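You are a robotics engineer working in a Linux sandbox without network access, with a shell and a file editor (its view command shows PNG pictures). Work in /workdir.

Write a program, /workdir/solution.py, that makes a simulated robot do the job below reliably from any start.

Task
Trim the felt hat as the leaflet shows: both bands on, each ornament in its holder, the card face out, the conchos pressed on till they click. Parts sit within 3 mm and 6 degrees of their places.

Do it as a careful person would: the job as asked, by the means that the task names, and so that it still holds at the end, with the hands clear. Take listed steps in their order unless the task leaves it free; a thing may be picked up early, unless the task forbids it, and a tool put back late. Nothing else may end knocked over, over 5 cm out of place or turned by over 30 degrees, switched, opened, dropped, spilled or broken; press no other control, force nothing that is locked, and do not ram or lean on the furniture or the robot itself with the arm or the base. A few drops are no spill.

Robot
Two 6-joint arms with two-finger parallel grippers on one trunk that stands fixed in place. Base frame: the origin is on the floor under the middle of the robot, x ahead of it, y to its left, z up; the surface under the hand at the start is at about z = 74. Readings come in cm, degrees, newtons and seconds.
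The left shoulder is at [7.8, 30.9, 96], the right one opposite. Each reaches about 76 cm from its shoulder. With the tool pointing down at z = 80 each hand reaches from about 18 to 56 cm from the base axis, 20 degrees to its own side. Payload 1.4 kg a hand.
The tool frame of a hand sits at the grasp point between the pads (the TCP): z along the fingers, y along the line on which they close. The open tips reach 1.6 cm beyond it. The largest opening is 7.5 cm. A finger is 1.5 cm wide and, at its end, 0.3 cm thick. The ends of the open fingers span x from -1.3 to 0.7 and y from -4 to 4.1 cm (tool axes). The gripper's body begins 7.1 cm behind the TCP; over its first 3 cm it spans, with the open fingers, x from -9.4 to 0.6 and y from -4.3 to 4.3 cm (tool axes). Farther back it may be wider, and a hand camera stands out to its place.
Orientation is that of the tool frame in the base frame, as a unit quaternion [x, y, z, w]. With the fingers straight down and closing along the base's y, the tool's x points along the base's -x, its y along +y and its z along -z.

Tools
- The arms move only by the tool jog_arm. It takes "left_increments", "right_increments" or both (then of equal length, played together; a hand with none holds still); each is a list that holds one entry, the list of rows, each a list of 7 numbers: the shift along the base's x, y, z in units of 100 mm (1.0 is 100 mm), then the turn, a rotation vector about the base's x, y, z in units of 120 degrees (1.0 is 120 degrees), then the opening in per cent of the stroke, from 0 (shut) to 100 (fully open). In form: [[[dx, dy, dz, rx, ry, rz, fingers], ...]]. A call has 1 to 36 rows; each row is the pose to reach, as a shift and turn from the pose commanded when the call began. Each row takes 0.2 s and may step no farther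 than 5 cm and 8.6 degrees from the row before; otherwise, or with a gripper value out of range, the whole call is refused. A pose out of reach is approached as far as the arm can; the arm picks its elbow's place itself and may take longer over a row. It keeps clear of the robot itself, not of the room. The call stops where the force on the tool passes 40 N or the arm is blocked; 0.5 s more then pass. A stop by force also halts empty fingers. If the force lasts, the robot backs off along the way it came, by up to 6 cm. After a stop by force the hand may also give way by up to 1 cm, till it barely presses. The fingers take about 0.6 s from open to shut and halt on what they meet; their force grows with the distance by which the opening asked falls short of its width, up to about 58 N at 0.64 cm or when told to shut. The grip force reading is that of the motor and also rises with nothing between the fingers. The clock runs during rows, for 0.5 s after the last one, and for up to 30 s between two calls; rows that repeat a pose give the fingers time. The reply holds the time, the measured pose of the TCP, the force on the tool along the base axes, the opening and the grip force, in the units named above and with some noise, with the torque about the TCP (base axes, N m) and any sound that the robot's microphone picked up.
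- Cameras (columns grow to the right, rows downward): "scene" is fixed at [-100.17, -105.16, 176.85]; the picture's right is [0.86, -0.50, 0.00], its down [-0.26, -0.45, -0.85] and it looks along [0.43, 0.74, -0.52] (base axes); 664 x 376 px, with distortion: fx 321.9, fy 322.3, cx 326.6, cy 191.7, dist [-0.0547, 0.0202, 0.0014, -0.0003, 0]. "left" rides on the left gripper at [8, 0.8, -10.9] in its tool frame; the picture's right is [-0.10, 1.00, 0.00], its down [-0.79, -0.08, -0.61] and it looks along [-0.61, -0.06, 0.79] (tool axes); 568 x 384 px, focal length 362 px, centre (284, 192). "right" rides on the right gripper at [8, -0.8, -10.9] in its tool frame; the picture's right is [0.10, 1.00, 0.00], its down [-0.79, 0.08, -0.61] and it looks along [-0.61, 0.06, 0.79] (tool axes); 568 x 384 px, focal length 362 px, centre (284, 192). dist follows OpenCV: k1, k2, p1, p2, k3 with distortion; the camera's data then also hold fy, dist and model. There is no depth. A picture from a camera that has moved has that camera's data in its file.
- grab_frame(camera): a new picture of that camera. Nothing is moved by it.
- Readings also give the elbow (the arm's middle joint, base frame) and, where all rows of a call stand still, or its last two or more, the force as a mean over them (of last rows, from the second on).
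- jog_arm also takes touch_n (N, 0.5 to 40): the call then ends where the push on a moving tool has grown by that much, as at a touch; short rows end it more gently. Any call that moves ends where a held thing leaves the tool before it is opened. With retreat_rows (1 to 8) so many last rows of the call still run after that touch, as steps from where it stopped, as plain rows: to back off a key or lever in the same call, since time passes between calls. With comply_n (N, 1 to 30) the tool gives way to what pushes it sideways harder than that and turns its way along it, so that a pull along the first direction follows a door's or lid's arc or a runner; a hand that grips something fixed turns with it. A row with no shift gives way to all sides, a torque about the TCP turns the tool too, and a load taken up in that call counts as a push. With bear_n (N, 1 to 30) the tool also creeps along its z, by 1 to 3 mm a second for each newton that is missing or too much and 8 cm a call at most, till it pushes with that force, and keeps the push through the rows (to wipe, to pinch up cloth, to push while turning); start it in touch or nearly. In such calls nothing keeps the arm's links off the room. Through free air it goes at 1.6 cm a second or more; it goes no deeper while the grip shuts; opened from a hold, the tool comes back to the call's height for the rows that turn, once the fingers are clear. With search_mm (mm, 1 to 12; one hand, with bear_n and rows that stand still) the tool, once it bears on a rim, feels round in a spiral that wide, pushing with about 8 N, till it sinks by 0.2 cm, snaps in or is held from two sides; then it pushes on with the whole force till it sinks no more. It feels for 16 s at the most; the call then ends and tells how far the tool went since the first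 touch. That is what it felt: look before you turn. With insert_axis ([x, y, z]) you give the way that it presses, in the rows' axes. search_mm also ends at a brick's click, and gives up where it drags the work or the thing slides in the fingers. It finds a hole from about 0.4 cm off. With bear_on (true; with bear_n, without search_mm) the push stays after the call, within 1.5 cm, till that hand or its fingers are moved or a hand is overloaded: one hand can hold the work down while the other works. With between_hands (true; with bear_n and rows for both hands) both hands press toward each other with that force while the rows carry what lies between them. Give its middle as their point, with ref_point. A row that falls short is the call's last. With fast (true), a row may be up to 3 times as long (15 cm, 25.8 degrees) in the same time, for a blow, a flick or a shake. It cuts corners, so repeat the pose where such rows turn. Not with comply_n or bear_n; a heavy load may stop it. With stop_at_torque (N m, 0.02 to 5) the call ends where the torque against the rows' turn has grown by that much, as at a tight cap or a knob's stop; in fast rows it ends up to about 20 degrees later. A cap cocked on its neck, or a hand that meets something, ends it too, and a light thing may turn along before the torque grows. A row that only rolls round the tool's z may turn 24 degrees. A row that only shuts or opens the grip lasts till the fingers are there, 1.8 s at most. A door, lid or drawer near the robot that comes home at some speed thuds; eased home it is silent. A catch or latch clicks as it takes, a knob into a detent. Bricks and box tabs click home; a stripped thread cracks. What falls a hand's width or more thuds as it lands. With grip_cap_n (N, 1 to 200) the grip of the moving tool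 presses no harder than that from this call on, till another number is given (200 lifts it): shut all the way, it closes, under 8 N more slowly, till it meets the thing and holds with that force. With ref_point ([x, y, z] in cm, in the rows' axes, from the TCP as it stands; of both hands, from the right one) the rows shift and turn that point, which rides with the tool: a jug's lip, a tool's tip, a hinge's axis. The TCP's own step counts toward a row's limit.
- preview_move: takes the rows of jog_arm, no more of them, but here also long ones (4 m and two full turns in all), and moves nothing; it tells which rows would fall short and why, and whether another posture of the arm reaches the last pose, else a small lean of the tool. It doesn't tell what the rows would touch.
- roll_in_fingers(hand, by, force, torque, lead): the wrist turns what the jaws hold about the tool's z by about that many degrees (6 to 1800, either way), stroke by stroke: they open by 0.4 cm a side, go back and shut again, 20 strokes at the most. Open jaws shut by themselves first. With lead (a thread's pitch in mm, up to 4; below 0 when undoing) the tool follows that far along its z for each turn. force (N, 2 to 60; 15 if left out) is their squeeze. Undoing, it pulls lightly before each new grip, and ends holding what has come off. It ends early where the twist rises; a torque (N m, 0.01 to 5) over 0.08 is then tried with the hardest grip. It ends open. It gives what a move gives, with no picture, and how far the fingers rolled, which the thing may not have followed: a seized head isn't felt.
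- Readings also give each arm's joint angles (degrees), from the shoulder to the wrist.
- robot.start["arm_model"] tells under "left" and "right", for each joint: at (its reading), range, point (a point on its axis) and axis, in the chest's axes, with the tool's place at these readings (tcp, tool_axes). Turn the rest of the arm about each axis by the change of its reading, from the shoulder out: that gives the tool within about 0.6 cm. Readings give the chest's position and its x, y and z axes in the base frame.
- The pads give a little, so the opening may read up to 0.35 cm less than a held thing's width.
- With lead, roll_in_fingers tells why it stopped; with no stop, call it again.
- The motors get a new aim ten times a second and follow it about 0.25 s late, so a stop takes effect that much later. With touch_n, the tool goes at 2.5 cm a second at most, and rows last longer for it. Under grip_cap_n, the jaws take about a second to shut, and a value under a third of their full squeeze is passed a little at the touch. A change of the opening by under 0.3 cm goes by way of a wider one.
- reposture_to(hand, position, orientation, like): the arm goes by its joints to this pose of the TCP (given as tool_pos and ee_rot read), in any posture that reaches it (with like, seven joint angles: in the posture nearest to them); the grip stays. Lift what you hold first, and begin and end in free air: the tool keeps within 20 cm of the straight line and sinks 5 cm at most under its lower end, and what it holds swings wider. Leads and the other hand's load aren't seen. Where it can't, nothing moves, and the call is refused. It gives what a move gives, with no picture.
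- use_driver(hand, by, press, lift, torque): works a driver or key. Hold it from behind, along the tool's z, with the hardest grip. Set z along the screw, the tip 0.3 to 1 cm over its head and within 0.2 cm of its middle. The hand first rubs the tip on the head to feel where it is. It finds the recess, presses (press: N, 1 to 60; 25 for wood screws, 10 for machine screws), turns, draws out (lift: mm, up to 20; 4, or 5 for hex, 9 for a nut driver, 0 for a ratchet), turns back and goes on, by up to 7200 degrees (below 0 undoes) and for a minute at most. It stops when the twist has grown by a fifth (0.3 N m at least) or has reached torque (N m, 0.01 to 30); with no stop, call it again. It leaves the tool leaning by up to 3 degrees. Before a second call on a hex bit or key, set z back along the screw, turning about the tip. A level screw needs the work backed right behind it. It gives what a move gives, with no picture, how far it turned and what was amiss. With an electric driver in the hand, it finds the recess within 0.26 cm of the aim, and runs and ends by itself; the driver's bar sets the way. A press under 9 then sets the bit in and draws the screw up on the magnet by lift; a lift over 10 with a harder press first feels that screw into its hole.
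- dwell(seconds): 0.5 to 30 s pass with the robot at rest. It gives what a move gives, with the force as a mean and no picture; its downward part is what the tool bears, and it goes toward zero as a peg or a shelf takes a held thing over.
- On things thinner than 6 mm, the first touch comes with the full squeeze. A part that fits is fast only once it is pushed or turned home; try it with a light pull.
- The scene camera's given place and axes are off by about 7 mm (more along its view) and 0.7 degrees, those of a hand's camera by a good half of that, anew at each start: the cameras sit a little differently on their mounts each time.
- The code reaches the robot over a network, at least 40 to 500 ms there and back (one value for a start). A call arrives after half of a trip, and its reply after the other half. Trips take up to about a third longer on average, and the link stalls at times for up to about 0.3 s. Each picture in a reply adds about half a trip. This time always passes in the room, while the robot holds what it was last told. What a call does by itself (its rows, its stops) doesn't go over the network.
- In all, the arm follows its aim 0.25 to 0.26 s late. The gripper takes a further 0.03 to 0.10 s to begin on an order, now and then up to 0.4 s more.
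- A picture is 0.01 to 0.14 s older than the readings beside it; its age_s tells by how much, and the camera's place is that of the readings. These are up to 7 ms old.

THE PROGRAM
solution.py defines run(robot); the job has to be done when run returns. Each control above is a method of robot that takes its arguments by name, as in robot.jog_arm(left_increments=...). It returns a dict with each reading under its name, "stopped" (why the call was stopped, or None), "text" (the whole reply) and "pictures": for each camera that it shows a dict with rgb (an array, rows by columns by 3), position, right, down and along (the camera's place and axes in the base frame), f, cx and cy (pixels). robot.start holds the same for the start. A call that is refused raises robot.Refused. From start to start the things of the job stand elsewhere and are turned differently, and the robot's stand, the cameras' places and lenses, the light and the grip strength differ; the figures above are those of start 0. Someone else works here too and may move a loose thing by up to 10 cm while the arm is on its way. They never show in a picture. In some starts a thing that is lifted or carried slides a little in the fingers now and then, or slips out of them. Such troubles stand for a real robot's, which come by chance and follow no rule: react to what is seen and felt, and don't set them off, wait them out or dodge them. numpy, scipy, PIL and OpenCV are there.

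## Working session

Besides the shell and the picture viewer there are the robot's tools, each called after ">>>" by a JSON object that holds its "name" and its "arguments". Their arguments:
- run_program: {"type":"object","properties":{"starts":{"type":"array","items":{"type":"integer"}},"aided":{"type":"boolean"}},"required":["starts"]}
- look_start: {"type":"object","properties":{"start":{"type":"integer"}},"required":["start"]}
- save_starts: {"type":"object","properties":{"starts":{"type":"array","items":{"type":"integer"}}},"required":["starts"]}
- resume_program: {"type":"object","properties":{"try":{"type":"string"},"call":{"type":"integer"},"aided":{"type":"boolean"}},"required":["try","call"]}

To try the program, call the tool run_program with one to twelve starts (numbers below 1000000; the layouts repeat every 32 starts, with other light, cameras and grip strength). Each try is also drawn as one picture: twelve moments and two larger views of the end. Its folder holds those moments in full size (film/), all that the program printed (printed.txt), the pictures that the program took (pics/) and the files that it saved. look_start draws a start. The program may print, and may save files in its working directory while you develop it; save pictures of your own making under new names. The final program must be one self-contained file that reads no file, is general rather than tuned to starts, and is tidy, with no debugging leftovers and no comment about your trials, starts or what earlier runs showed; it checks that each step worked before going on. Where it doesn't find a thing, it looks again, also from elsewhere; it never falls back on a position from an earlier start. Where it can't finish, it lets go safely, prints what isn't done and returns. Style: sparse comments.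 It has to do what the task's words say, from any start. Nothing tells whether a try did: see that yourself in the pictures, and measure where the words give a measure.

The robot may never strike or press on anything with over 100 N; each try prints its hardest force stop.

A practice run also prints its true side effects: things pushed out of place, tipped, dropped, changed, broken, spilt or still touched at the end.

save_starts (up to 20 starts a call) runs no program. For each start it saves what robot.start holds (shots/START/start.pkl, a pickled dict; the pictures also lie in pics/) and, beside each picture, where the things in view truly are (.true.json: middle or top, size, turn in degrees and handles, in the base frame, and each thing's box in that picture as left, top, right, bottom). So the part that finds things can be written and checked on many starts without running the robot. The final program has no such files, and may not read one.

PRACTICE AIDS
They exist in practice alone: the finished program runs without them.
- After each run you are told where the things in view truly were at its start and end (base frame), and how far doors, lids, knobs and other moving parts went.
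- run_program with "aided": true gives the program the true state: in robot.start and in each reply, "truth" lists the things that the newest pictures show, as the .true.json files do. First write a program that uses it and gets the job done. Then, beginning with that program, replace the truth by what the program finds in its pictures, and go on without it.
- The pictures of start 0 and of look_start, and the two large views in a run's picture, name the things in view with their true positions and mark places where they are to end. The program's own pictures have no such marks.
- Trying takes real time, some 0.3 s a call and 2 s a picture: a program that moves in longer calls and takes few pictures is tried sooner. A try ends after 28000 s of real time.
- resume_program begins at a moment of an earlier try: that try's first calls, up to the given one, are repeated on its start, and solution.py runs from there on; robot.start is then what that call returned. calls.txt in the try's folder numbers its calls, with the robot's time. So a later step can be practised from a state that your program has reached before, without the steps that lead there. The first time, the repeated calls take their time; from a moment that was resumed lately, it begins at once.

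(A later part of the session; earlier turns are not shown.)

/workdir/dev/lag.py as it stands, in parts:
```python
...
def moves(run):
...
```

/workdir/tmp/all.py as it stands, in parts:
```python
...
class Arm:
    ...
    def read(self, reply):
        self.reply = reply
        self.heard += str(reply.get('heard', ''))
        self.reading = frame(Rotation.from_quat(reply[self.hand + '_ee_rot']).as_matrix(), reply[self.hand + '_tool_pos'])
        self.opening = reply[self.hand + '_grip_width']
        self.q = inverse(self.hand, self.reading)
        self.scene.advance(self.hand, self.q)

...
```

```bash
cd /workdir && for s in 7 8 30; do grep -E "press|DONE concho|look concho" runs/025_start$s/trace.txt | cut -c1-130 | awk '/press/{l=$0; n++; next} {if(n)print l " n=" n; n=0; print}' | tail -22; done; grep -h -E "peck" runs/025_start{7,8}/trace.txt | cut -c1-150
```

```text
[370 436s] look concho 1 leather 0/28 pick bo 14/14 hat 42/70 concho  25/33
[373 439s] look concho 1 leather 13/28 hat 36/65 concho  25/33
[375 440s] look concho 1 leather 0/27 hat 39/63 concho  26/33
[380 445s] press -0.40 [ 0.12  0.02 -0.18] (-2.60 -1.00 6.30) snap ([12.8 -4.5  1.1] 1) n=2
[384 449s] DONE concho 1
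[446 532s] look concho 2 leather 13/27 pick bo 16/19 hat 29/45 concho  23/34
[450 535s] look concho 2 leather 12/26 pick bo 9/12 hat 21/40 concho  23/34
[453 538s] look concho 2 leather 0/25 pick bo 9/9 hat 19/35 concho  25/34
[458 542s] press -0.40 [ 0.1  -0.06 -0.02] (-4.90 -1.10 5.80) snap ([13.8  0.   1.1] 1) n=2
[462 546s] DONE concho 2
[537 642s] look concho 3 pick bo 25/28 hat 28/43 concho  20/34
[540 644s] look concho 3 pick bo 16/18 hat 24/43 concho  24/34
[542 646s] look concho 3 pick bo 14/16 hat 18/40 concho  23/34
[550 653s] press -2.90 [-0.13  0.21  0.12] (3.50 -1.00 17.50)  ([12.8  5.   1.4] 2) n=7
[553 655s] look concho 3 pick bo 13/15 hat 21/39 concho  23/34
[558 660s] press -0.40 [0.03 0.09 0.01] (-1.40 -1.60 3.40) snap ([12.9  4.3  1.1] 2) n=2
[562 664s] DONE concho 3
[228 538s] look concho 1 leather 23/39 pick bo 13/14 hat 34/47 concho  18/34
[232 543s] look concho 1 leather 20/42 pick bo 10/11 hat 29/47 concho  22/34
[236 547s] look concho 1 leather 21/42 pick bo 10/10 hat 24/44 concho  24/34
[245 558s] press -2.40 [-0.01 -0.19  0.2 ] (2.30 -2.50 21.40)  ([12.8 -4.8  1.4] 3) n=6
[249 561s] look concho 1 leather 0/43 pick bo 10/10 hat 23/41 concho  23/34
[255 568s] press -0.90 [ 0.02  0.1  -0.07] (-6.80 -2.30 9.20) snap ([12.9 -4.5  1.1] 2) n=3
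[259 573s] DONE concho 1
[333 682s] look concho 2 leather 14/24 pick bo 25/28 hat 32/45 concho  21/34
[335 683s] look concho 2 leather 0/25 pick bo 16/19 hat 23/39 concho  17/34
[339 687s] look concho 2 leather 13/25 pick bo 14/15 hat 24/37 concho  20/34
[349 699s] press -2.90 [-0.11  0.23  0.12] (1.70 -1.10 18.20)  ([13.7  0.1  1.4] 1) n=7
[354 704s] look concho 2 leather 15/27 pick bo 13/15 hat 14/31 concho  26/34
[364 715s] press -2.90 [-0.18  0.28  0.15] (-4.60 -1.70 18.70)  ([13.6  0.2  1.4] 0) n=7
[369 720s] look concho 2 leather 13/25 pick bo 16/17 hat 20/36 concho  25/34
[374 725s] press -0.40 [0.04 0.05 0.03] (-2.00 -0.60 4.80) snap ([13.8 -0.1  1.1] 1) n=2
[378 730s] DONE concho 2
[420 783s] look concho 3 leather 11/21 hat 26/52 concho  23/31
[422 785s] look concho 3 leather 10/21 hat 26/48 concho  26/31
[426 789s] look concho 3 leather 10/21 hat 25/46 concho  26/31
[432 796s] press -0.90 [ 0.    0.05 -0.3 ] (-5.20 -1.10 4.80) snap ([12.9  4.3  1.1] 1) n=3
[436 801s] DONE concho 3
[222 452s] press -2.90 [-0.18  0.25  0.26] (1.00 -2.50 22.30)  ([12.8  -4.18  1.4 ] 1) n=7
[227 456s] look concho 1 leather 0/44 pick bo 8/8 hat 20/44 concho  22/32
[237 467s] press -2.90 [-0.3  -0.    0.25] (2.10 -0.60 22.20)  ([12.58 -4.46  1.4 ] 2) n=7
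[240 470s] look concho 1 leather 0/44 pick bo 8/8 hat 28/42 concho  23/32
[250 482s] press -2.90 [-0.07  0.28  0.32] (-4.10 -1.80 21.20)  ([12.9  -4.18  1.4 ] 2) n=7
[254 484s] look concho 1 leather 0/43 hat 20/35 concho  26/32
[264 496s] press -2.90 [-0.36  0.25  0.32] (2.20 -1.50 22.80)  ([12.7  -4.17  1.4 ] 1) n=7
[269 500s] look concho 1 leather 0/44 pick bo 8/8 hat 25/42 concho  27/32
[278 511s] press -2.90 [-0.11  0.25  0.3 ] (1.90 -2.20 22.00)  ([12.9  -4.18  1.4 ] 2) n=7
[283 515s] look concho 1 leather 0/45 hat 26/44 concho  28/32
[287 519s] press 0.10 [-0.14 -0.04  0.23] (-1.70 -0.10 2.40) snap ([12.88 -4.48  1.1 ] 1) n=1
[291 524s] DONE concho 1
[358 619s] look concho 2 leather 0/25 pick bo 23/31 hat 26/45 concho  21/32
[361 622s] look concho 2 leather 0/25 pick bo 23/23 hat 17/35 concho  25/32
[364 625s] look concho 2 leather 0/26 pick bo 18/19 hat 15/31 concho  26/32
[369 631s] press -0.40 [-0.05 -0.    0.1 ] (-3.80 -0.70 5.30) snap ([13.82  0.08  1.1 ] 1) n=2
[373 635s] DONE concho 2
[401 691s] look concho 3 hat 20/40 concho  27/33
[403 692s] look concho 3 hat 20/38 concho  28/33
[406 695s] look concho 3 hat 20/36 concho  31/33
[410 699s] press 0.10 [ 0.01 -0.03  0.27] (-2.50 -0.20 1.00) snap ([12.85  4.53  1.1 ] 2) n=1
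[414 703s] DONE concho 3
[594 707s] peck star (0 0) [ 0.02 -0.12  1.84 -1.06 -0.58  0.07] | [ 6.26 -7.84  6.2 ] 7.00 0 76.80
[633 756s] peck heart (0 0) [-0.07  0.    1.79 -1.32 -0.39  0.19] | [ 8.79 -5.5   5.5 ] 11.00 3 76.30
[669 802s] peck daisy (0 0) [-0.03  0.05  1.76 -1.36 -0.25  0.38] | [10.43 -2.27  5.7 ] 18.00 1 76.30
[710 857s] peck flower (0 0) [ 0.06  0.07  1.79 -0.41  0.93  0.65] | [-3.5  -8.98  7.3 ] -4.00 1 76.20
[751 909s] peck red (0 0) [-0.   -0.06  1.76 -1.49  0.88 -0.41] | [-6.36 -7.58  8.3 ] -9.00 1 76.20
[788 960s] peck teal (0 0) [ 0.03  0.12  1.42 -1.62  0.58 -0.48] | [-8.73 -5.36  8.8 ] -13.00 2 76.10
[826 1011s] peck pheasant (0 0) [-0.03 -0.02  1.87 -1.67  1.44 -0.  ] | [-10.43  -2.62   9.8 ] -18.00 1 76.50
[467 854s] peck star (0 0) [-0.07 -0.02  1.88 -0.74 -0.28  0.61] | [ 5.97 -7.86  6.1 ] 8.00 1 76.70
[505 913s] peck heart (0 0) [-0.02 -0.05  1.77 -1.47 -0.32  0.14] | [ 8.91 -5.51  5.6 ] 12.00 2 76.40
[546 974s] peck daisy (0 0) [ 0.08  0.07  2.06 -1.07 -0.58 -0.48] | [10.47 -2.13  6.1 ] 17.00 2 76.70
[582 1039s] peck flower (0 0) [ 0.07  0.08  1.74 -0.98  1.02 -0.06] | [-3.45 -8.89  7.4 ] -4.00 2 76.30
[619 1099s] peck red (0 0) [ 0.03 -0.08  2.6  -1.18  0.86  0.19] | [-6.13 -7.64  9.3 ] -9.00 1 77.20
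[626 1106s] peck red (0 0) [-0.3  -0.14  1.74 -1.85  1.8   0.21] | [-6.42 -7.54  8.4 ] -9.00 1 76.30
[658 1158s] peck teal (0 0) [ 0.    0.11  1.86 -1.02  0.9  -0.51] | [-8.89 -5.4   9.3 ] -13.00 2 76.60
[696 1215s] peck pheasant (0 0) [-0.05 -0.03  1.94 -1.39  0.31 -0.12] | [-10.48  -2.49   9.7 ] -19.00 1 76.50
```

```bash
cd /workdir && for s in 7 8 30; do grep -E "press (0.10|-0.40|-0.90)" runs/025_start$s/trace.txt | cut -c1-130; done; cat > tmp/n.py <<'E'
exec(open('/workdir/dev/lag.py').read().split("if __name__")[0])
for x in moves('025_start30'):
    if 209<=x['n']<=222 or 228<=x['n']<=233: print(x['n'],x['rows'],'dq',x['q']-x['q0'],'lag',x['c']-x['q'],'cmd-q0',x['c']-x['q0'],x['F'])
print(x['q'])
E
python3 tmp/n.py
```

```text
[379 444s] press 0.10 [ 0.08 -0.01  0.05] (-2.90 1.20 0.80)  ([12.8 -4.5  1.3] 1)
[380 445s] press -0.40 [ 0.12  0.02 -0.18] (-2.60 -1.00 6.30) snap ([12.8 -4.5  1.1] 1)
[457 541s] press 0.10 [ 0.04 -0.06  0.1 ] (-2.30 -1.10 3.10)  ([13.7 -0.1  1.2] 2)
[458 542s] press -0.40 [ 0.1  -0.06 -0.02] (-4.90 -1.10 5.80) snap ([13.8  0.   1.1] 1)
[544 648s] press 0.10 [-0.08  0.2   0.31] (-3.60 -0.10 3.10)  ([12.8  4.9  1.4] 1)
[545 649s] press -0.40 [-0.13  0.19  0.27] (-3.00 -0.30 5.90)  ([12.8  4.9  1.4] 1)
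[546 649s] press -0.90 [-0.13  0.18  0.26] (-5.50 -1.10 7.60)  ([12.8  4.9  1.4] 1)
[557 659s] press 0.10 [-0.06  0.07  0.28] (1.50 -0.10 0.30)  ([12.8  4.4  1.3] 2)
[558 660s] press -0.40 [0.03 0.09 0.01] (-1.40 -1.60 3.40) snap ([12.9  4.3  1.1] 2)
[240 552s] press 0.10 [ 0.07 -0.25  0.38] (-5.30 -2.90 5.50)  ([12.9 -4.9  1.4] 2)
[241 553s] press -0.40 [ 0.04 -0.25  0.34] (-4.10 -1.70 7.40)  ([12.9 -4.9  1.4] 2)
[242 554s] press -0.90 [ 0.02 -0.23  0.32] (-5.40 -3.10 11.10)  ([12.9 -4.8  1.4] 2)
[253 566s] press 0.10 [ 0.03 -0.05  0.43] (4.10 0.00 3.30)  ([12.9 -4.7  1.4] 2)
[254 567s] press -0.40 [-0.02 -0.09  0.35] (-4.40 -2.20 8.10)  ([12.8 -4.7  1.4] 2)
[255 568s] press -0.90 [ 0.02  0.1  -0.07] (-6.80 -2.30 9.20) snap ([12.9 -4.5  1.1] 2)
[343 693s] press 0.10 [-0.03  0.23  0.37] (-1.30 -0.40 3.70)  ([13.8  0.1  1.4] 1)
[344 694s] press -0.40 [0.01 0.24 0.33] (-5.30 -1.80 5.70)  ([13.8  0.1  1.4] 1)
[345 695s] press -0.90 [-0.04  0.21  0.3 ] (-4.90 -2.40 7.80)  ([13.7  0.1  1.4] 1)
[358 708s] press 0.10 [-0.11  0.24  0.37] (-2.60 -0.90 3.90)  ([13.6  0.2  1.4] 1)
[359 709s] press -0.40 [-0.07  0.27  0.34] (-3.40 -0.40 5.40)  ([13.6  0.2  1.4] 1)
[360 710s] press -0.90 [-0.07  0.29  0.3 ] (-5.80 -2.00 8.10)  ([13.6  0.2  1.4] 1)
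[373 724s] press 0.10 [0.09 0.03 0.12] (-1.40 -0.50 3.20)  ([13.8 -0.1  1.2] 1)
[374 725s] press -0.40 [0.04 0.05 0.03] (-2.00 -0.60 4.80) snap ([13.8 -0.1  1.1] 1)
[430 794s] press 0.10 [ 0.15  0.02 -0.01] (-4.10 -0.30 2.00)  ([12.9  4.3  1.3] 1)
[431 795s] press -0.40 [ 0.02  0.04 -0.2 ] (-3.50 0.10 3.40)  ([12.8  4.4  1.2] 1)
[432 796s] press -0.90 [ 0.    0.05 -0.3 ] (-5.20 -1.10 4.80) snap ([12.9  4.3  1.1] 1)
[216 445s] press 0.10 [-0.04  0.21  0.47] (-2.50 -1.10 3.40)  ([12.89 -4.28  1.4 ] 1)
[217 446s] press -0.40 [-0.08  0.22  0.44] (-3.30 -1.10 5.60)  ([12.89 -4.28  1.4 ] 1)
[218 447s] press -0.90 [-0.05  0.23  0.4 ] (-6.00 -1.90 8.60)  ([12.89 -4.28  1.4 ] 1)
[231 461s] press 0.10 [-0.13 -0.03  0.42] (-5.30 -0.80 4.60)  ([12.68 -4.47  1.4 ] 2)
[232 462s] press -0.40 [-0.17 -0.01  0.41] (4.30 0.10 5.50)  ([12.68 -4.47  1.4 ] 2)
[233 463s] press -0.90 [-0.08 -0.01  0.39] (-5.60 0.40 10.10)  ([12.68 -4.47  1.4 ] 1)
[244 474s] press 0.10 [0.18 0.25 0.58] (4.60 0.00 3.20)  ([13.09 -4.29  1.4 ] 2)
[245 475s] press -0.40 [0.1  0.24 0.52] (-5.20 -1.10 6.90)  ([12.99 -4.29  1.4 ] 2)
[246 476s] press -0.90 [0.05 0.24 0.49] (-5.80 -1.00 9.90)  ([12.99 -4.29  1.4 ] 2)
[258 489s] press 0.10 [-0.14  0.24  0.55] (5.30 0.90 3.30)  ([12.79 -4.28  1.4 ] 2)
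[259 490s] press -0.40 [-0.17  0.23  0.53] (5.00 -0.80 5.80)  ([12.79 -4.28  1.4 ] 1)
[260 491s] press -0.90 [-0.2   0.21  0.45] (-5.00 -2.00 10.80)  ([12.79 -4.28  1.4 ] 1)
[272 504s] press 0.10 [-0.01  0.16  0.5 ] (-1.80 -0.20 4.60)  ([12.99 -4.29  1.4 ] 2)
[273 505s] press -0.40 [-0.04  0.16  0.46] (-1.90 -1.20 6.80)  ([12.99 -4.29  1.4 ] 2)
[274 506s] press -0.90 [-0.01  0.19  0.43] (-5.90 -1.50 12.20)  ([13.   -4.19  1.4 ] 2)
[287 519s] press 0.10 [-0.14 -0.04  0.23] (-1.70 -0.10 2.40) snap ([12.88 -4.48  1.1 ] 1)
[368 630s] press 0.10 [-0.01 -0.04  0.28] (-3.70 -1.60 1.10)  ([13.82 -0.02  1.2 ] 1)
[369 631s] press -0.40 [-0.05 -0.    0.1 ] (-3.80 -0.70 5.30) snap ([13.82  0.08  1.1 ] 1)
[410 699s] press 0.10 [ 0.01 -0.03  0.27] (-2.50 -0.20 1.00) snap ([12.85  4.53  1.1 ] 2)
209 1 dq [-0.01  1.76 -0.16 -0.89  0.13  0.36] lag [ 0.27  0.46 -0.03 -0.8   0.    0.23] cmd-q0 [ 0.26  2.22 -0.2  -1.69  0.14  0.59] [-5.  -0.3  0.6]
210 1 dq [ 0.06 -0.13 -0.07 -0.19 -0.22 -0.57] lag [ 0.2  -2.12 -0.09  0.25 -0.52 -0.81] cmd-q0 [ 0.26 -2.24 -0.16  0.06 -0.74 -1.38] [ 2.6 -1.1 -2.5]
211 1 dq [ 0.04 -0.11  0.03  0.02  0.1   0.11] lag [ 0.21 -0.59 -0.17  0.09 -0.01  1.13] cmd-q0 [ 0.25 -0.7  -0.14  0.11  0.09  1.24] [-2.4 -0.6  0. ]
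213 1 dq [-0.02  0.12 -0.04 -0.11 -0.16 -0.23] lag [ 0.26  0.99 -0.11  0.22 -0.76 -0.86] cmd-q0 [ 0.24  1.11 -0.15  0.1  -0.92 -1.09] [-3.  -1.4  3.7]
214 1 dq [ 0.02  0.63 -0.12  0.18 -0.27 -0.04] lag [ 0.22  0.53 -0.02 -0.05 -0.46  0.76] cmd-q0 [ 0.24  1.16 -0.14  0.13 -0.73  0.72] [-4.6 -0.7  1.3]
215 1 dq [ 0.1  -0.19  0.07 -0.03  0.04 -0.09] lag [ 0.14 -1.98 -0.17  0.12 -0.01  0.74] cmd-q0 [ 0.24 -2.17 -0.11  0.09  0.03  0.65] [ 1.1 -0.9 -3.3]
216 1 dq [ 0.01  0.2   0.07 -0.83 -0.19  0.11] lag [ 0.2   1.37 -0.19 -0.56 -0.56  0.84] cmd-q0 [ 0.21  1.58 -0.12 -1.39 -0.75  0.95] [-2.5 -1.1  3.4]
217 1 dq [-0.02  0.12 -0.11  0.03  0.16  0.16] lag [ 0.23  2.02 -0.02 -1.35 -0.13  0.79] cmd-q0 [ 0.21  2.14 -0.12 -1.33  0.02  0.96] [-3.3 -1.1  5.6]
218 1 dq [ 0.02  0.13 -0.13  0.05 -0.1   0.34] lag [ 0.19  2.76  0.01 -1.93 -0.63  0.39] cmd-q0 [ 0.21  2.89 -0.12 -1.88 -0.74  0.72] [-6.  -1.9  8.6]
219 1 dq [ 0.03  0.75 -1.15  1.23 -0.06 -0.05] lag [ 0.18  2.89  1.02 -3.7  -0.61 -0.01] cmd-q0 [ 0.21  3.64 -0.12 -2.47 -0.67 -0.06] [-4.  -1.6 12.5]
220 3 dq [ 0.06  0.05 -0.04 -0.01  0.   -0.06] lag [ 0.16  2.72  3.29 -5.92 -0.74 -0.87] cmd-q0 [ 0.21  2.77  3.24 -5.92 -0.74 -0.93] [ 3.6 -1.8 15.4]
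221 3 dq [-0.09 -0.24  0.55 -0.68  0.19 -0.01] lag [ 0.3   3.69  2.82 -5.98 -1.04 -0.9 ] cmd-q0 [ 0.21  3.45  3.37 -6.67 -0.86 -0.91] [ 2.3 -0.9 18.8]
222 3 dq [ 0.01 -0.22  0.46 -0.61  0.19  0.  ] lag [ 0.21  4.59  2.62 -6.36 -1.08 -0.86] cmd-q0 [ 0.21  4.37  3.08 -6.97 -0.89 -0.86] [ 1.  -2.5 22.3]
228 1 dq [-0.25  0.08  0.12 -0.94  0.77  0.17] lag [-0.46  1.32 -0.22 -0.26  1.    1.16] cmd-q0 [-0.71  1.4  -0.1  -1.19  1.77  1.33] [ 0.2 -0.4  2.2]
229 1 dq [ 0.23  0.21 -0.06  0.25  0.23  0.12] lag [-0.17  1.07 -0.07  0.76 -0.23  1.  ] cmd-q0 [ 0.07  1.28 -0.13  1.01  0.    1.12] [-1.8 -0.8  2.7]
230 1 dq [-0.3   0.21  0.12 -0.09  0.01  0.29] lag [-0.41  1.01 -0.24  0.2  -0.07  0.93] cmd-q0 [-0.71  1.22 -0.12  0.11 -0.06  1.22] [-2.  -0.1  0.8]
231 1 dq [ 0.17  0.46 -0.1  -0.14 -0.14 -0.07] lag [-0.18  1.36 -0.04 -1.11 -0.67  0.28] cmd-q0 [-0.01  1.82 -0.15 -1.24 -0.82  0.21] [-5.3 -0.8  4.6]
232 1 dq [ 0.1  -0.85  1.42 -1.69 -0.12 -0.07] lag [-0.11  0.41  1.26 -2.26 -0.91  0.28] cmd-q0 [-0.01 -0.44  2.68 -3.95 -1.03  0.21] [4.3 0.1 5.5]
233 1 dq [-0.69  0.22 -0.12  0.07  1.04  0.32] lag [-0.21  2.89 -0.03 -2.35  0.01  0.72] cmd-q0 [-0.9   3.11 -0.15 -2.28  1.05  1.04] [-5.6  0.4 10.1]
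[-29.9    0.21  97.69  81.72  -1.66  34.61]
```

```bash
cd /workdir; cat dev/build.sh; wc -l dev/src/*; cat dev/src/10_geom.py dev/src/20_models.py
```

```text
#!/bin/bash
# build.sh NAME: dev build with harness + dev/NAME.py ; build.sh final: clean build
cd /workdir
if [ "$1" = final ]; then cat dev/src/[0-9]*.py | grep -v '^ *trace(' > solution.py; else cat dev/src/[0-9]*.py dev/harness.py dev/$1.py > solution.py; fi
python3 -m py_compile solution.py && wc -l solution.py
  123 dev/src/10_geom.py
  188 dev/src/20_models.py
  106 dev/src/25_shapes.py
   92 dev/src/30_vision.py
  250 dev/src/35_scene.py
  253 dev/src/40_motion.py
  311 dev/src/50_job.py
  152 dev/src/55_ornament.py
  204 dev/src/60_concho.py
   59 dev/src/80_run.py
 1738 total
"""Trim the felt hat: both bands, the card, three conchos, three picks, the feathers and the flower.

Lengths are in cm and angles in degrees. Each thing has an edge model. One Kalman filter fits these
to the hand cameras' pictures, and with them the arms' joint offsets and the cameras' mounts.
"""
import itertools

import cv2
import numpy as np
from scipy.sparse.csgraph import dijkstra
from scipy.spatial.transform import Rotation

TABLE = 74.0
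HANDS = ('left', 'right')
DOWN = np.diag([-1.0, 1, -1, 1])


# ---------------------------------------------------------------- frames

def shift(x=0.0, y=0.0, z=0.0):
    T = np.eye(4)
    T[:3, 3] = x, y, z
    return T


def turn(axis, angle):
    i, j = {'x': (1, 2), 'y': (2, 0), 'z': (0, 1)}[axis]
    c, s = np.cos(np.radians(angle)), np.sin(np.radians(angle))
    T = np.eye(4)
    T[i, i], T[i, j], T[j, i], T[j, j] = c, -s, s, c
    return T


def frame(R, p):
    T = shift(*p)
    T[:3, :3] = R
    return T


def screw(d):
    return frame(cv2.Rodrigues(np.radians(d[3:]))[0], d[:3])


def gap(A, B):
    """Shift and rotation vector from pose B to pose A, in the axes that both are given in."""
    return np.r_[A[:3, 3] - B[:3, 3], Rotation.from_matrix(A[:3, :3] @ B[:3, :3].T).as_rotvec(degrees=True)]


def moved(T, d):
    return shift(*(T[:3, 3] + d[:3])) @ screw(np.r_[0, 0, 0, d[3:]]) @ frame(T[:3, :3], (0, 0, 0))


def inv(T):
    return frame(T[:3, :3].T, -T[:3, :3].T @ T[:3, 3])


def carry(T, P):
    return np.asarray(P) @ T[:3, :3].T + T[:3, 3]


def unit(v):
    return v / (np.linalg.norm(v, axis=-1, keepdims=True) + 1e-12)


def heading(T):
    return np.degrees(np.arctan2(T[1, 0], T[0, 0]))


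def wrap(angle):
    return (angle + 180) % 360 - 180


def flat(x, y, z, yaw):
    return shift(x, y, z) @ turn('z', yaw)


def aim(p, yaw=0.0, pitch=0.0):
    """A tool pose pointing down; its camera looks along yaw, and pitch lifts the fingers that way."""
    return flat(*p, yaw) @ turn('y', -pitch) @ DOWN


# ---------------------------------------------------------------- arm

BASE = {'left': np.array([6.0, 30, 96]), 'right': np.array([6.0, -30, 96])}
UPPER, FORE, BEND, WRIST = 26.4, np.hypot(24.5, 6), np.degrees(np.arctan2(6, 24.5)), 7.4
HAND = np.array([4.4, 0, 16.63])
LOWEST = np.array([-140, -88, 22, -88, -88, -118])
HIGHEST = np.array([140, 118, 172, 88, 88, 118])


def links(hand, q):
    """Frames of the shoulder, the elbow, the two wrist joints and the tool."""
    shoulder = flat(*BASE[hand], q[0]) @ shift(x=2) @ turn('y', q[1])
    elbow = shoulder @ shift(z=UPPER) @ turn('y', q[2])
    wrist = elbow @ turn('y', -BEND) @ shift(z=FORE) @ turn('y', BEND + q[3])
    palm = wrist @ shift(z=WRIST) @ turn('y', -180) @ turn('x', q[4]) @ turn('z', q[5]) @ DOWN
    return shoulder, elbow, wrist, palm, palm @ shift(*HAND)


def forward(hand, q):
    return links(hand, q)[-1]


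def inverse(hand, T):
    palm = T[:3, 3] - T[:3, :3] @ HAND - BASE[hand]
    swing = np.degrees(np.arctan2(palm[1], palm[0]))
    R = (turn('z', -swing) @ T @ DOWN)[:3, :3]
    pitch, roll, spin = np.degrees([np.arctan2(R[0, 2], R[2, 2]), np.arcsin(np.clip(-R[1, 2], -1, 1)),
                                    np.arctan2(R[1, 0], R[1, 1])])
    x = np.hypot(*palm[:2]) - 2 + WRIST * np.sin(np.radians(pitch))
    z = palm[2] + WRIST * np.cos(np.radians(pitch))
    cosine = (x * x + z * z - UPPER ** 2 - FORE ** 2) / (2 * UPPER * FORE)
    if abs(cosine) > 1:
        return None
    bend = np.arccos(cosine)
    lift = np.degrees(np.arctan2(x, z) - np.arctan2(FORE * np.sin(bend), UPPER + FORE * np.cos(bend)))
    fold = np.degrees(bend) + BEND
    return np.array([swing, lift, fold, pitch + 180 - lift - fold, roll, spin])


def slack(q):
    return -99 if q is None else min((q - LOWEST).min(), (HIGHEST - q).min())


# ---------------------------------------------------------------- edge models

COLOUR = dict(table=(150, 108, 75), felt=(105, 95, 100), wood=(220, 180, 120), shade=(120, 85, 35),
              hat=(205, 180, 130), binding=(180, 138, 95), stud=(130, 90, 15), rim=(150, 95, 70),
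              leather=(50, 24, 15), bore=(50, 28, 5), brass=(200, 160, 60), tube=(150, 90, 20),
              bead=(50, 180, 170), silver=(130, 115, 105), finger=(30, 30, 30), paper=(235, 230, 222),
              quill=(215, 205, 185), red=(165, 30, 30), teal=(25, 105, 100), pheasant=(120, 65, 25),
              stalk=(65, 65, 20), flower=(215, 180, 30), star=(160, 105, 20), heart=(195, 80, 120),
              daisy=(60, 110, 175), ground=(np.nan,) * 3)
UP = np.array([0.0, 0, 1])
TUBES = {'pheasant': (-10.49, -2.84, -17.7), 'teal': (-8.86, -5.66, -12.6), 'red': (-6.41, -7.77, -8.3),
         'flower': (-3.52, -9.06, -4), 'star': (6.18, -7.92, 7.4), 'heart': (9.02, -5.47, 12.7),
         'daisy': (10.66, -2.29, 18.4)}
STUDS = np.array([(12.92, -4.44), (13.83, 0), (12.92, 4.44)])


def edge(P, T, left, right, facing=(0, 0, 0), also=(0, 0, 0), radius=0, weight=1):
    """Rows of point, tangent, left and right colour, two normals that must face the camera, a rod's radius, weight."""
    parts = np.broadcast_arrays(*map(np.atleast_2d, (P, unit(np.array(T, float)), COLOUR[left], COLOUR[right], facing, also)))
    return np.c_[np.hstack(parts), np.tile((radius, weight), (len(parts[0]), 1))]


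def oval(a, b, z, n, x=0, y=0):
    t = (np.arange(n) + 0.5) * 2 * np.pi / n
    return np.c_[x + a * np.cos(t), y + b * np.sin(t), z + 0 * t], unit(np.c_[-a * np.sin(t), b * np.cos(t), 0 * t])


def line(points, n):
    points = np.array(points, float)
    steps = np.diff(points, axis=0)
    along = ((np.arange(n) + 0.5) / n)[:, None, None]
    return (points[:-1] + along * steps).reshape(-1, 3), unit(np.tile(steps, (n, 1)))


def sided(P, T, left, right, side):
    """A level edge that shows only from its right (1) or its left (-1)."""
    return edge(P, T, left, right, side * np.cross(T, UP))


def rod(P, T, radius, colour, ground='ground'):
    return np.vstack([edge(P, sign * np.array(T), colour, ground, radius=radius) for sign in (1, -1)])


def ball(centre, radius, colour, n, lower_half=False):
    T = oval(1, 1, 0, n)[1]
    if lower_half:
        return edge(centre, T, colour, 'ground', 0.25 * np.cross(T, UP), radius=radius)
    return rod(centre, unit(T + np.outer(np.arange(n) % 2, UP)), radius, colour)


def crease(P, a, b, colour):
    """Where two faces with the normals a and b meet; it is an outline if just one of them shows."""
    return np.vstack([edge(P, np.cross(m, n), colour, 'ground', 30 * np.array(m), -30 * np.array(n)) for m, n in ((a, b), (b, a))])


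def upright(outline):
    return [(x, 0, z) for x, z in outline]


def plate(outline, half, colour, n):
    P, T = line(upright(outline), n)
    return np.vstack([crease(P + (0, side * half, 0), (0, side, 0), np.cross(T, (0, -1, 0)), colour) for side in (1, -1)])


def stem(top):
    """Stems mirror their ground or lie in shade, so their edges may have any contrast."""
    return np.r_[rod(*line([(0, 0, 0.5), (0, 0, top)], 10), 0.19, 'ground'), rod((0, 0, 0.25), UP, 0.15, 'ground'),
                 ball((0, 0, 0.1), 0.1, 'ground', 16, True)]


def board_edges(top):
    return np.r_[
        edge(*line([(-11.72, 9, 0.86), (-11.72, -14.25, 0.86), (11.72, -14.25, 0.86), (11.72, 9, 0.86)], 20), 'felt', 'wood'),
        sided(*line([(-12.5, 9, 0.8), (-12.5, -15, 0.8), (12.5, -15, 0.8), (12.5, 9, 0.8)], 20), 'wood', 'table', -1),
        sided(*line([(10.7, 10.56, 0.86), (-10.7, 10.56, 0.86)], 20), 'felt', 'shade', -1),
        sided(*line([(10.7, 10.56, top), (-10.7, 10.56, top)], 10), 'shade', 'wood', -1),
        edge(*line([(10.7, 13.01, top), (-10.7, 13.01, top)], 20), 'wood', 'table', (0, -1, -0.5))]


def curl(y):
    y = np.minimum(np.abs(y) / 14.41, 1)
    return 0.46 + 0.12 * y ** 2 + 1.15 * y ** 4 + 0.11 * y ** 8


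def hat_edges(a=15.97, b=14.41, c=0.07, d=0.26, z=-0.25):
    P = oval(a, b, 0, 100)[0]
    P[:, 2] = curl(P[:, 1])
    T = np.roll(P, -1, 0) - np.roll(P, 1, 0)
    studs = [edge(*oval(0.56, 0.56, 0.56, 10, x, y), 'stud', 'hat') for x, y in STUDS]
    return np.vstack([edge(P, T, 'hat', 'binding', weight=0.2), *studs,
                      edge(P[::2] * (1 + c / a, 1 + d / b, 1) + (0, 0, z), T[::2], 'binding', 'table', radius=0.1, weight=0.2)])


def placed(edges, T):
    edges = edges.copy()
    edges[:, :3] = carry(T, edges[:, :3])
    for k in (3, 12, 15):
        edges[:, k:k + 3] = edges[:, k:k + 3] @ T[:3, :3].T
    return edges


def pocket_edges(w=2.29, i=1.99, s=0.145, f=0.38, lz=0.19, fz=1.79, bz=2.44):
    rows = [sided(*line([(-2.1, s, bz), (2.1, s, bz)], 6), 'rim', 'leather', 1),
            sided(*line([(-2.1, -f, fz), (2.1, -f, fz)], 6), 'rim', 'leather', 1),
            sided(*line([(-1.9, -s, fz), (1.9, -s, fz)], 6), 'leather', 'rim', 1),
            sided(*line([(-2.1, -f, lz), (2.1, -f, lz)], 6), 'leather', 'ground', 1)]
    for side in (1, -1):
        for x, z, span, colours in ((w, bz, (0.25, 0.75), ('rim', 'leather')), (w, fz, (-0.3, 0.1), ('rim', 'leather')),
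                                    (i, fz, (-0.08, 0.08), ('leather', 'rim'))):
            rows.append(sided(*line([(x * side, y, z) for y in span[::side]], 3), *colours, 1))
        rows += [crease(line([(w * side, -f, 0.3), (w * side, -f, 1.5)], 4)[0], (0, -1, 0), (side, 0, 0), 'leather'),
                 crease(line([(w * side, -f, lz), (w * side, 0.4, lz)], 3)[0], (0, 0, -1), (side, 0, 0), 'leather'),
                 edge(*line([(1.9 * side, -s, fz), (-1.9 * side, -s, fz)][::-side], 4), 'leather', 'rim', (0.17 * side, 0, 0))]
    return np.vstack(rows)


def leather_edges(px=0.645, py=-9.44, pa=1, tr=0.5, tb=0.18, br=0.34, tz=2.8, **pocket):
    rows = [sided(*oval(9.52, 8.16, 2.87, 70), 'leather', 'rim', -1),
            sided(*oval(9.52, 8.16, 2.87, 50), 'ground', 'rim', 1),
            sided(*oval(9.9, 8.54, 2.87, 50), 'rim', 'ground', -1),
            sided(*oval(9.82, 8.46, 0, 40), 'ground', 'leather', -1),
            placed(pocket_edges(**pocket), flat(px, py, 0, pa))]
    for x, y, _ in TUBES.values():
        P, T = oval(tr, tr, tb, 8, x, y)
        rows += [edge(*oval(br, br, tz, 10, x, y), 'bore', 'brass'), edge(P, T, 'tube', 'ground', 0.3 * np.cross(T, UP)),
                 rod(*line([(x, y, 0.3), (x, y, 2.5)], 4), tr, 'tube')]
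    return np.vstack(rows)


def bead_edges(r=0.34, a=9.97, b=8.59, e=0.035):
    t = np.radians(np.arange(0, 360, 5))
    t += e * np.sin(2 * t)
    P, T = np.c_[a * np.cos(t), b * np.sin(t), 0 * t], unit(np.c_[-a * np.sin(t), b * np.cos(t), 0 * t])
    silver = np.arange(72) % 6 == 0
    joints = [edge(P[silver] + 0.42 * side * T[silver] + 0.1 * across * np.cross(T[silver], UP), side * np.cross(T[silver], UP), 'bead', 'silver')
              for side in (1, -1) for across in (1, -1)]
    return np.vstack([rod(P[~silver], T[~silver], r, 'bead'), *joints])


def feather_edges(colour, length):
    t, width = (0.04, 0.1, 0.2, 0.35, 0.5, 0.65, 0.8, 0.92, 1), (0.55, 0.8, 1.05, 1.22, 1.24, 1.12, 0.85, 0.5, 0.1)
    half = np.c_[width, 3.7 + (length - 3.7) * np.array(t)]
    vane = plate(np.r_[half, half[::-1] * (-1, 1)], 0.06, colour, 2)
    shaft = rod(*line([(0, 0, 4.2), (0, 0, length)], 14), 0.09, 'quill', colour)
    shafts = [np.c_[shaft[:, :12], np.tile((0, 0.6 * side, 0), (len(shaft), 1)), shaft[:, 15:]] for side in (1, -1)]
    return np.r_[vane, *shafts, stem(3.7)]


def rosette(points, outer, inner):
    k = np.arange(2 * points + 1)
    r, t = np.where(k % 2, inner, outer), k * np.pi / points
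    return np.c_[-r * np.sin(t), 6.65 + r * np.cos(t)]


def heart():
    half = np.array([(0, 5.6), (0.45, 6.05), (0.9, 6.55), (1.03, 7), (0.85, 7.35), (0.5, 7.42), (0.15, 7.2)])
    return np.r_[half, half[::-1] * (-1, 1)]


def card_edges():
    rows = [plate([(-1.9, 0), (1.9, 0), (1.9, 6), (-1.9, 6), (-1.9, 0)], 0.05, 'ground', 8)]
    rows += [crease([(1.9 * side, 0, 0)] * 3, (0, 0, -1), (side, 0, 0), 'paper') for side in (1, -1)]
    for x, z, w, h, n in ((0, 3, 1.03, 1.4, 5), (-1.35, 5.42, 0.2, 0.28, 1)):
        P, T = line(upright([(x, z - h), (x + w, z), (x, z + h), (x - w, z), (x, z - h)]), n)
        rows.append(edge(P - (0, 0.05, 0), T, 'red', 'paper', (0, -0.6, 0)))
    return np.vstack(rows)


def concho_edges(r=1.2, h=0.6, s=0.55, z=0.85):
    return np.r_[edge(*oval(s, s, z, 20), 'bead', 'silver', UP), sided(*oval(r, r, h, 24), 'ground', 'ground', -1),
                 sided(*oval(r, r, 0, 24), 'ground', 'ground', 1)]


def leaflet_edges():
    return edge(*line([(-21, -2, 21), (-21, -9.6, 0.1), (21, -9.6, 0.1), (21, -2, 21)], 30), 'paper', 'ground', (0, -1, 0.3))


def finger_edges(opening):
    outline = [(0.79, 0.16, 1.16), (0.81, 0.62, -1.5), (0.84, 2.06, -5)]
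    back = [(-3.48, 0, -2.5), (-0.39, -0.15, 0.96), (0.79, -0.11, 1.16)]
    rows = []
    for side in (1, -1):
        for points, n in ((outline, 10), ([back[2], outline[0]], 3), (back, 6))[:3 if opening > 5 else 2]:
            points = (np.array(points) + (0, opening / 2, 0)) * (1, side, 1)
            rows.append(edge(*line(points[::-side], n), 'finger', 'felt'))
    return np.vstack(rows)
```

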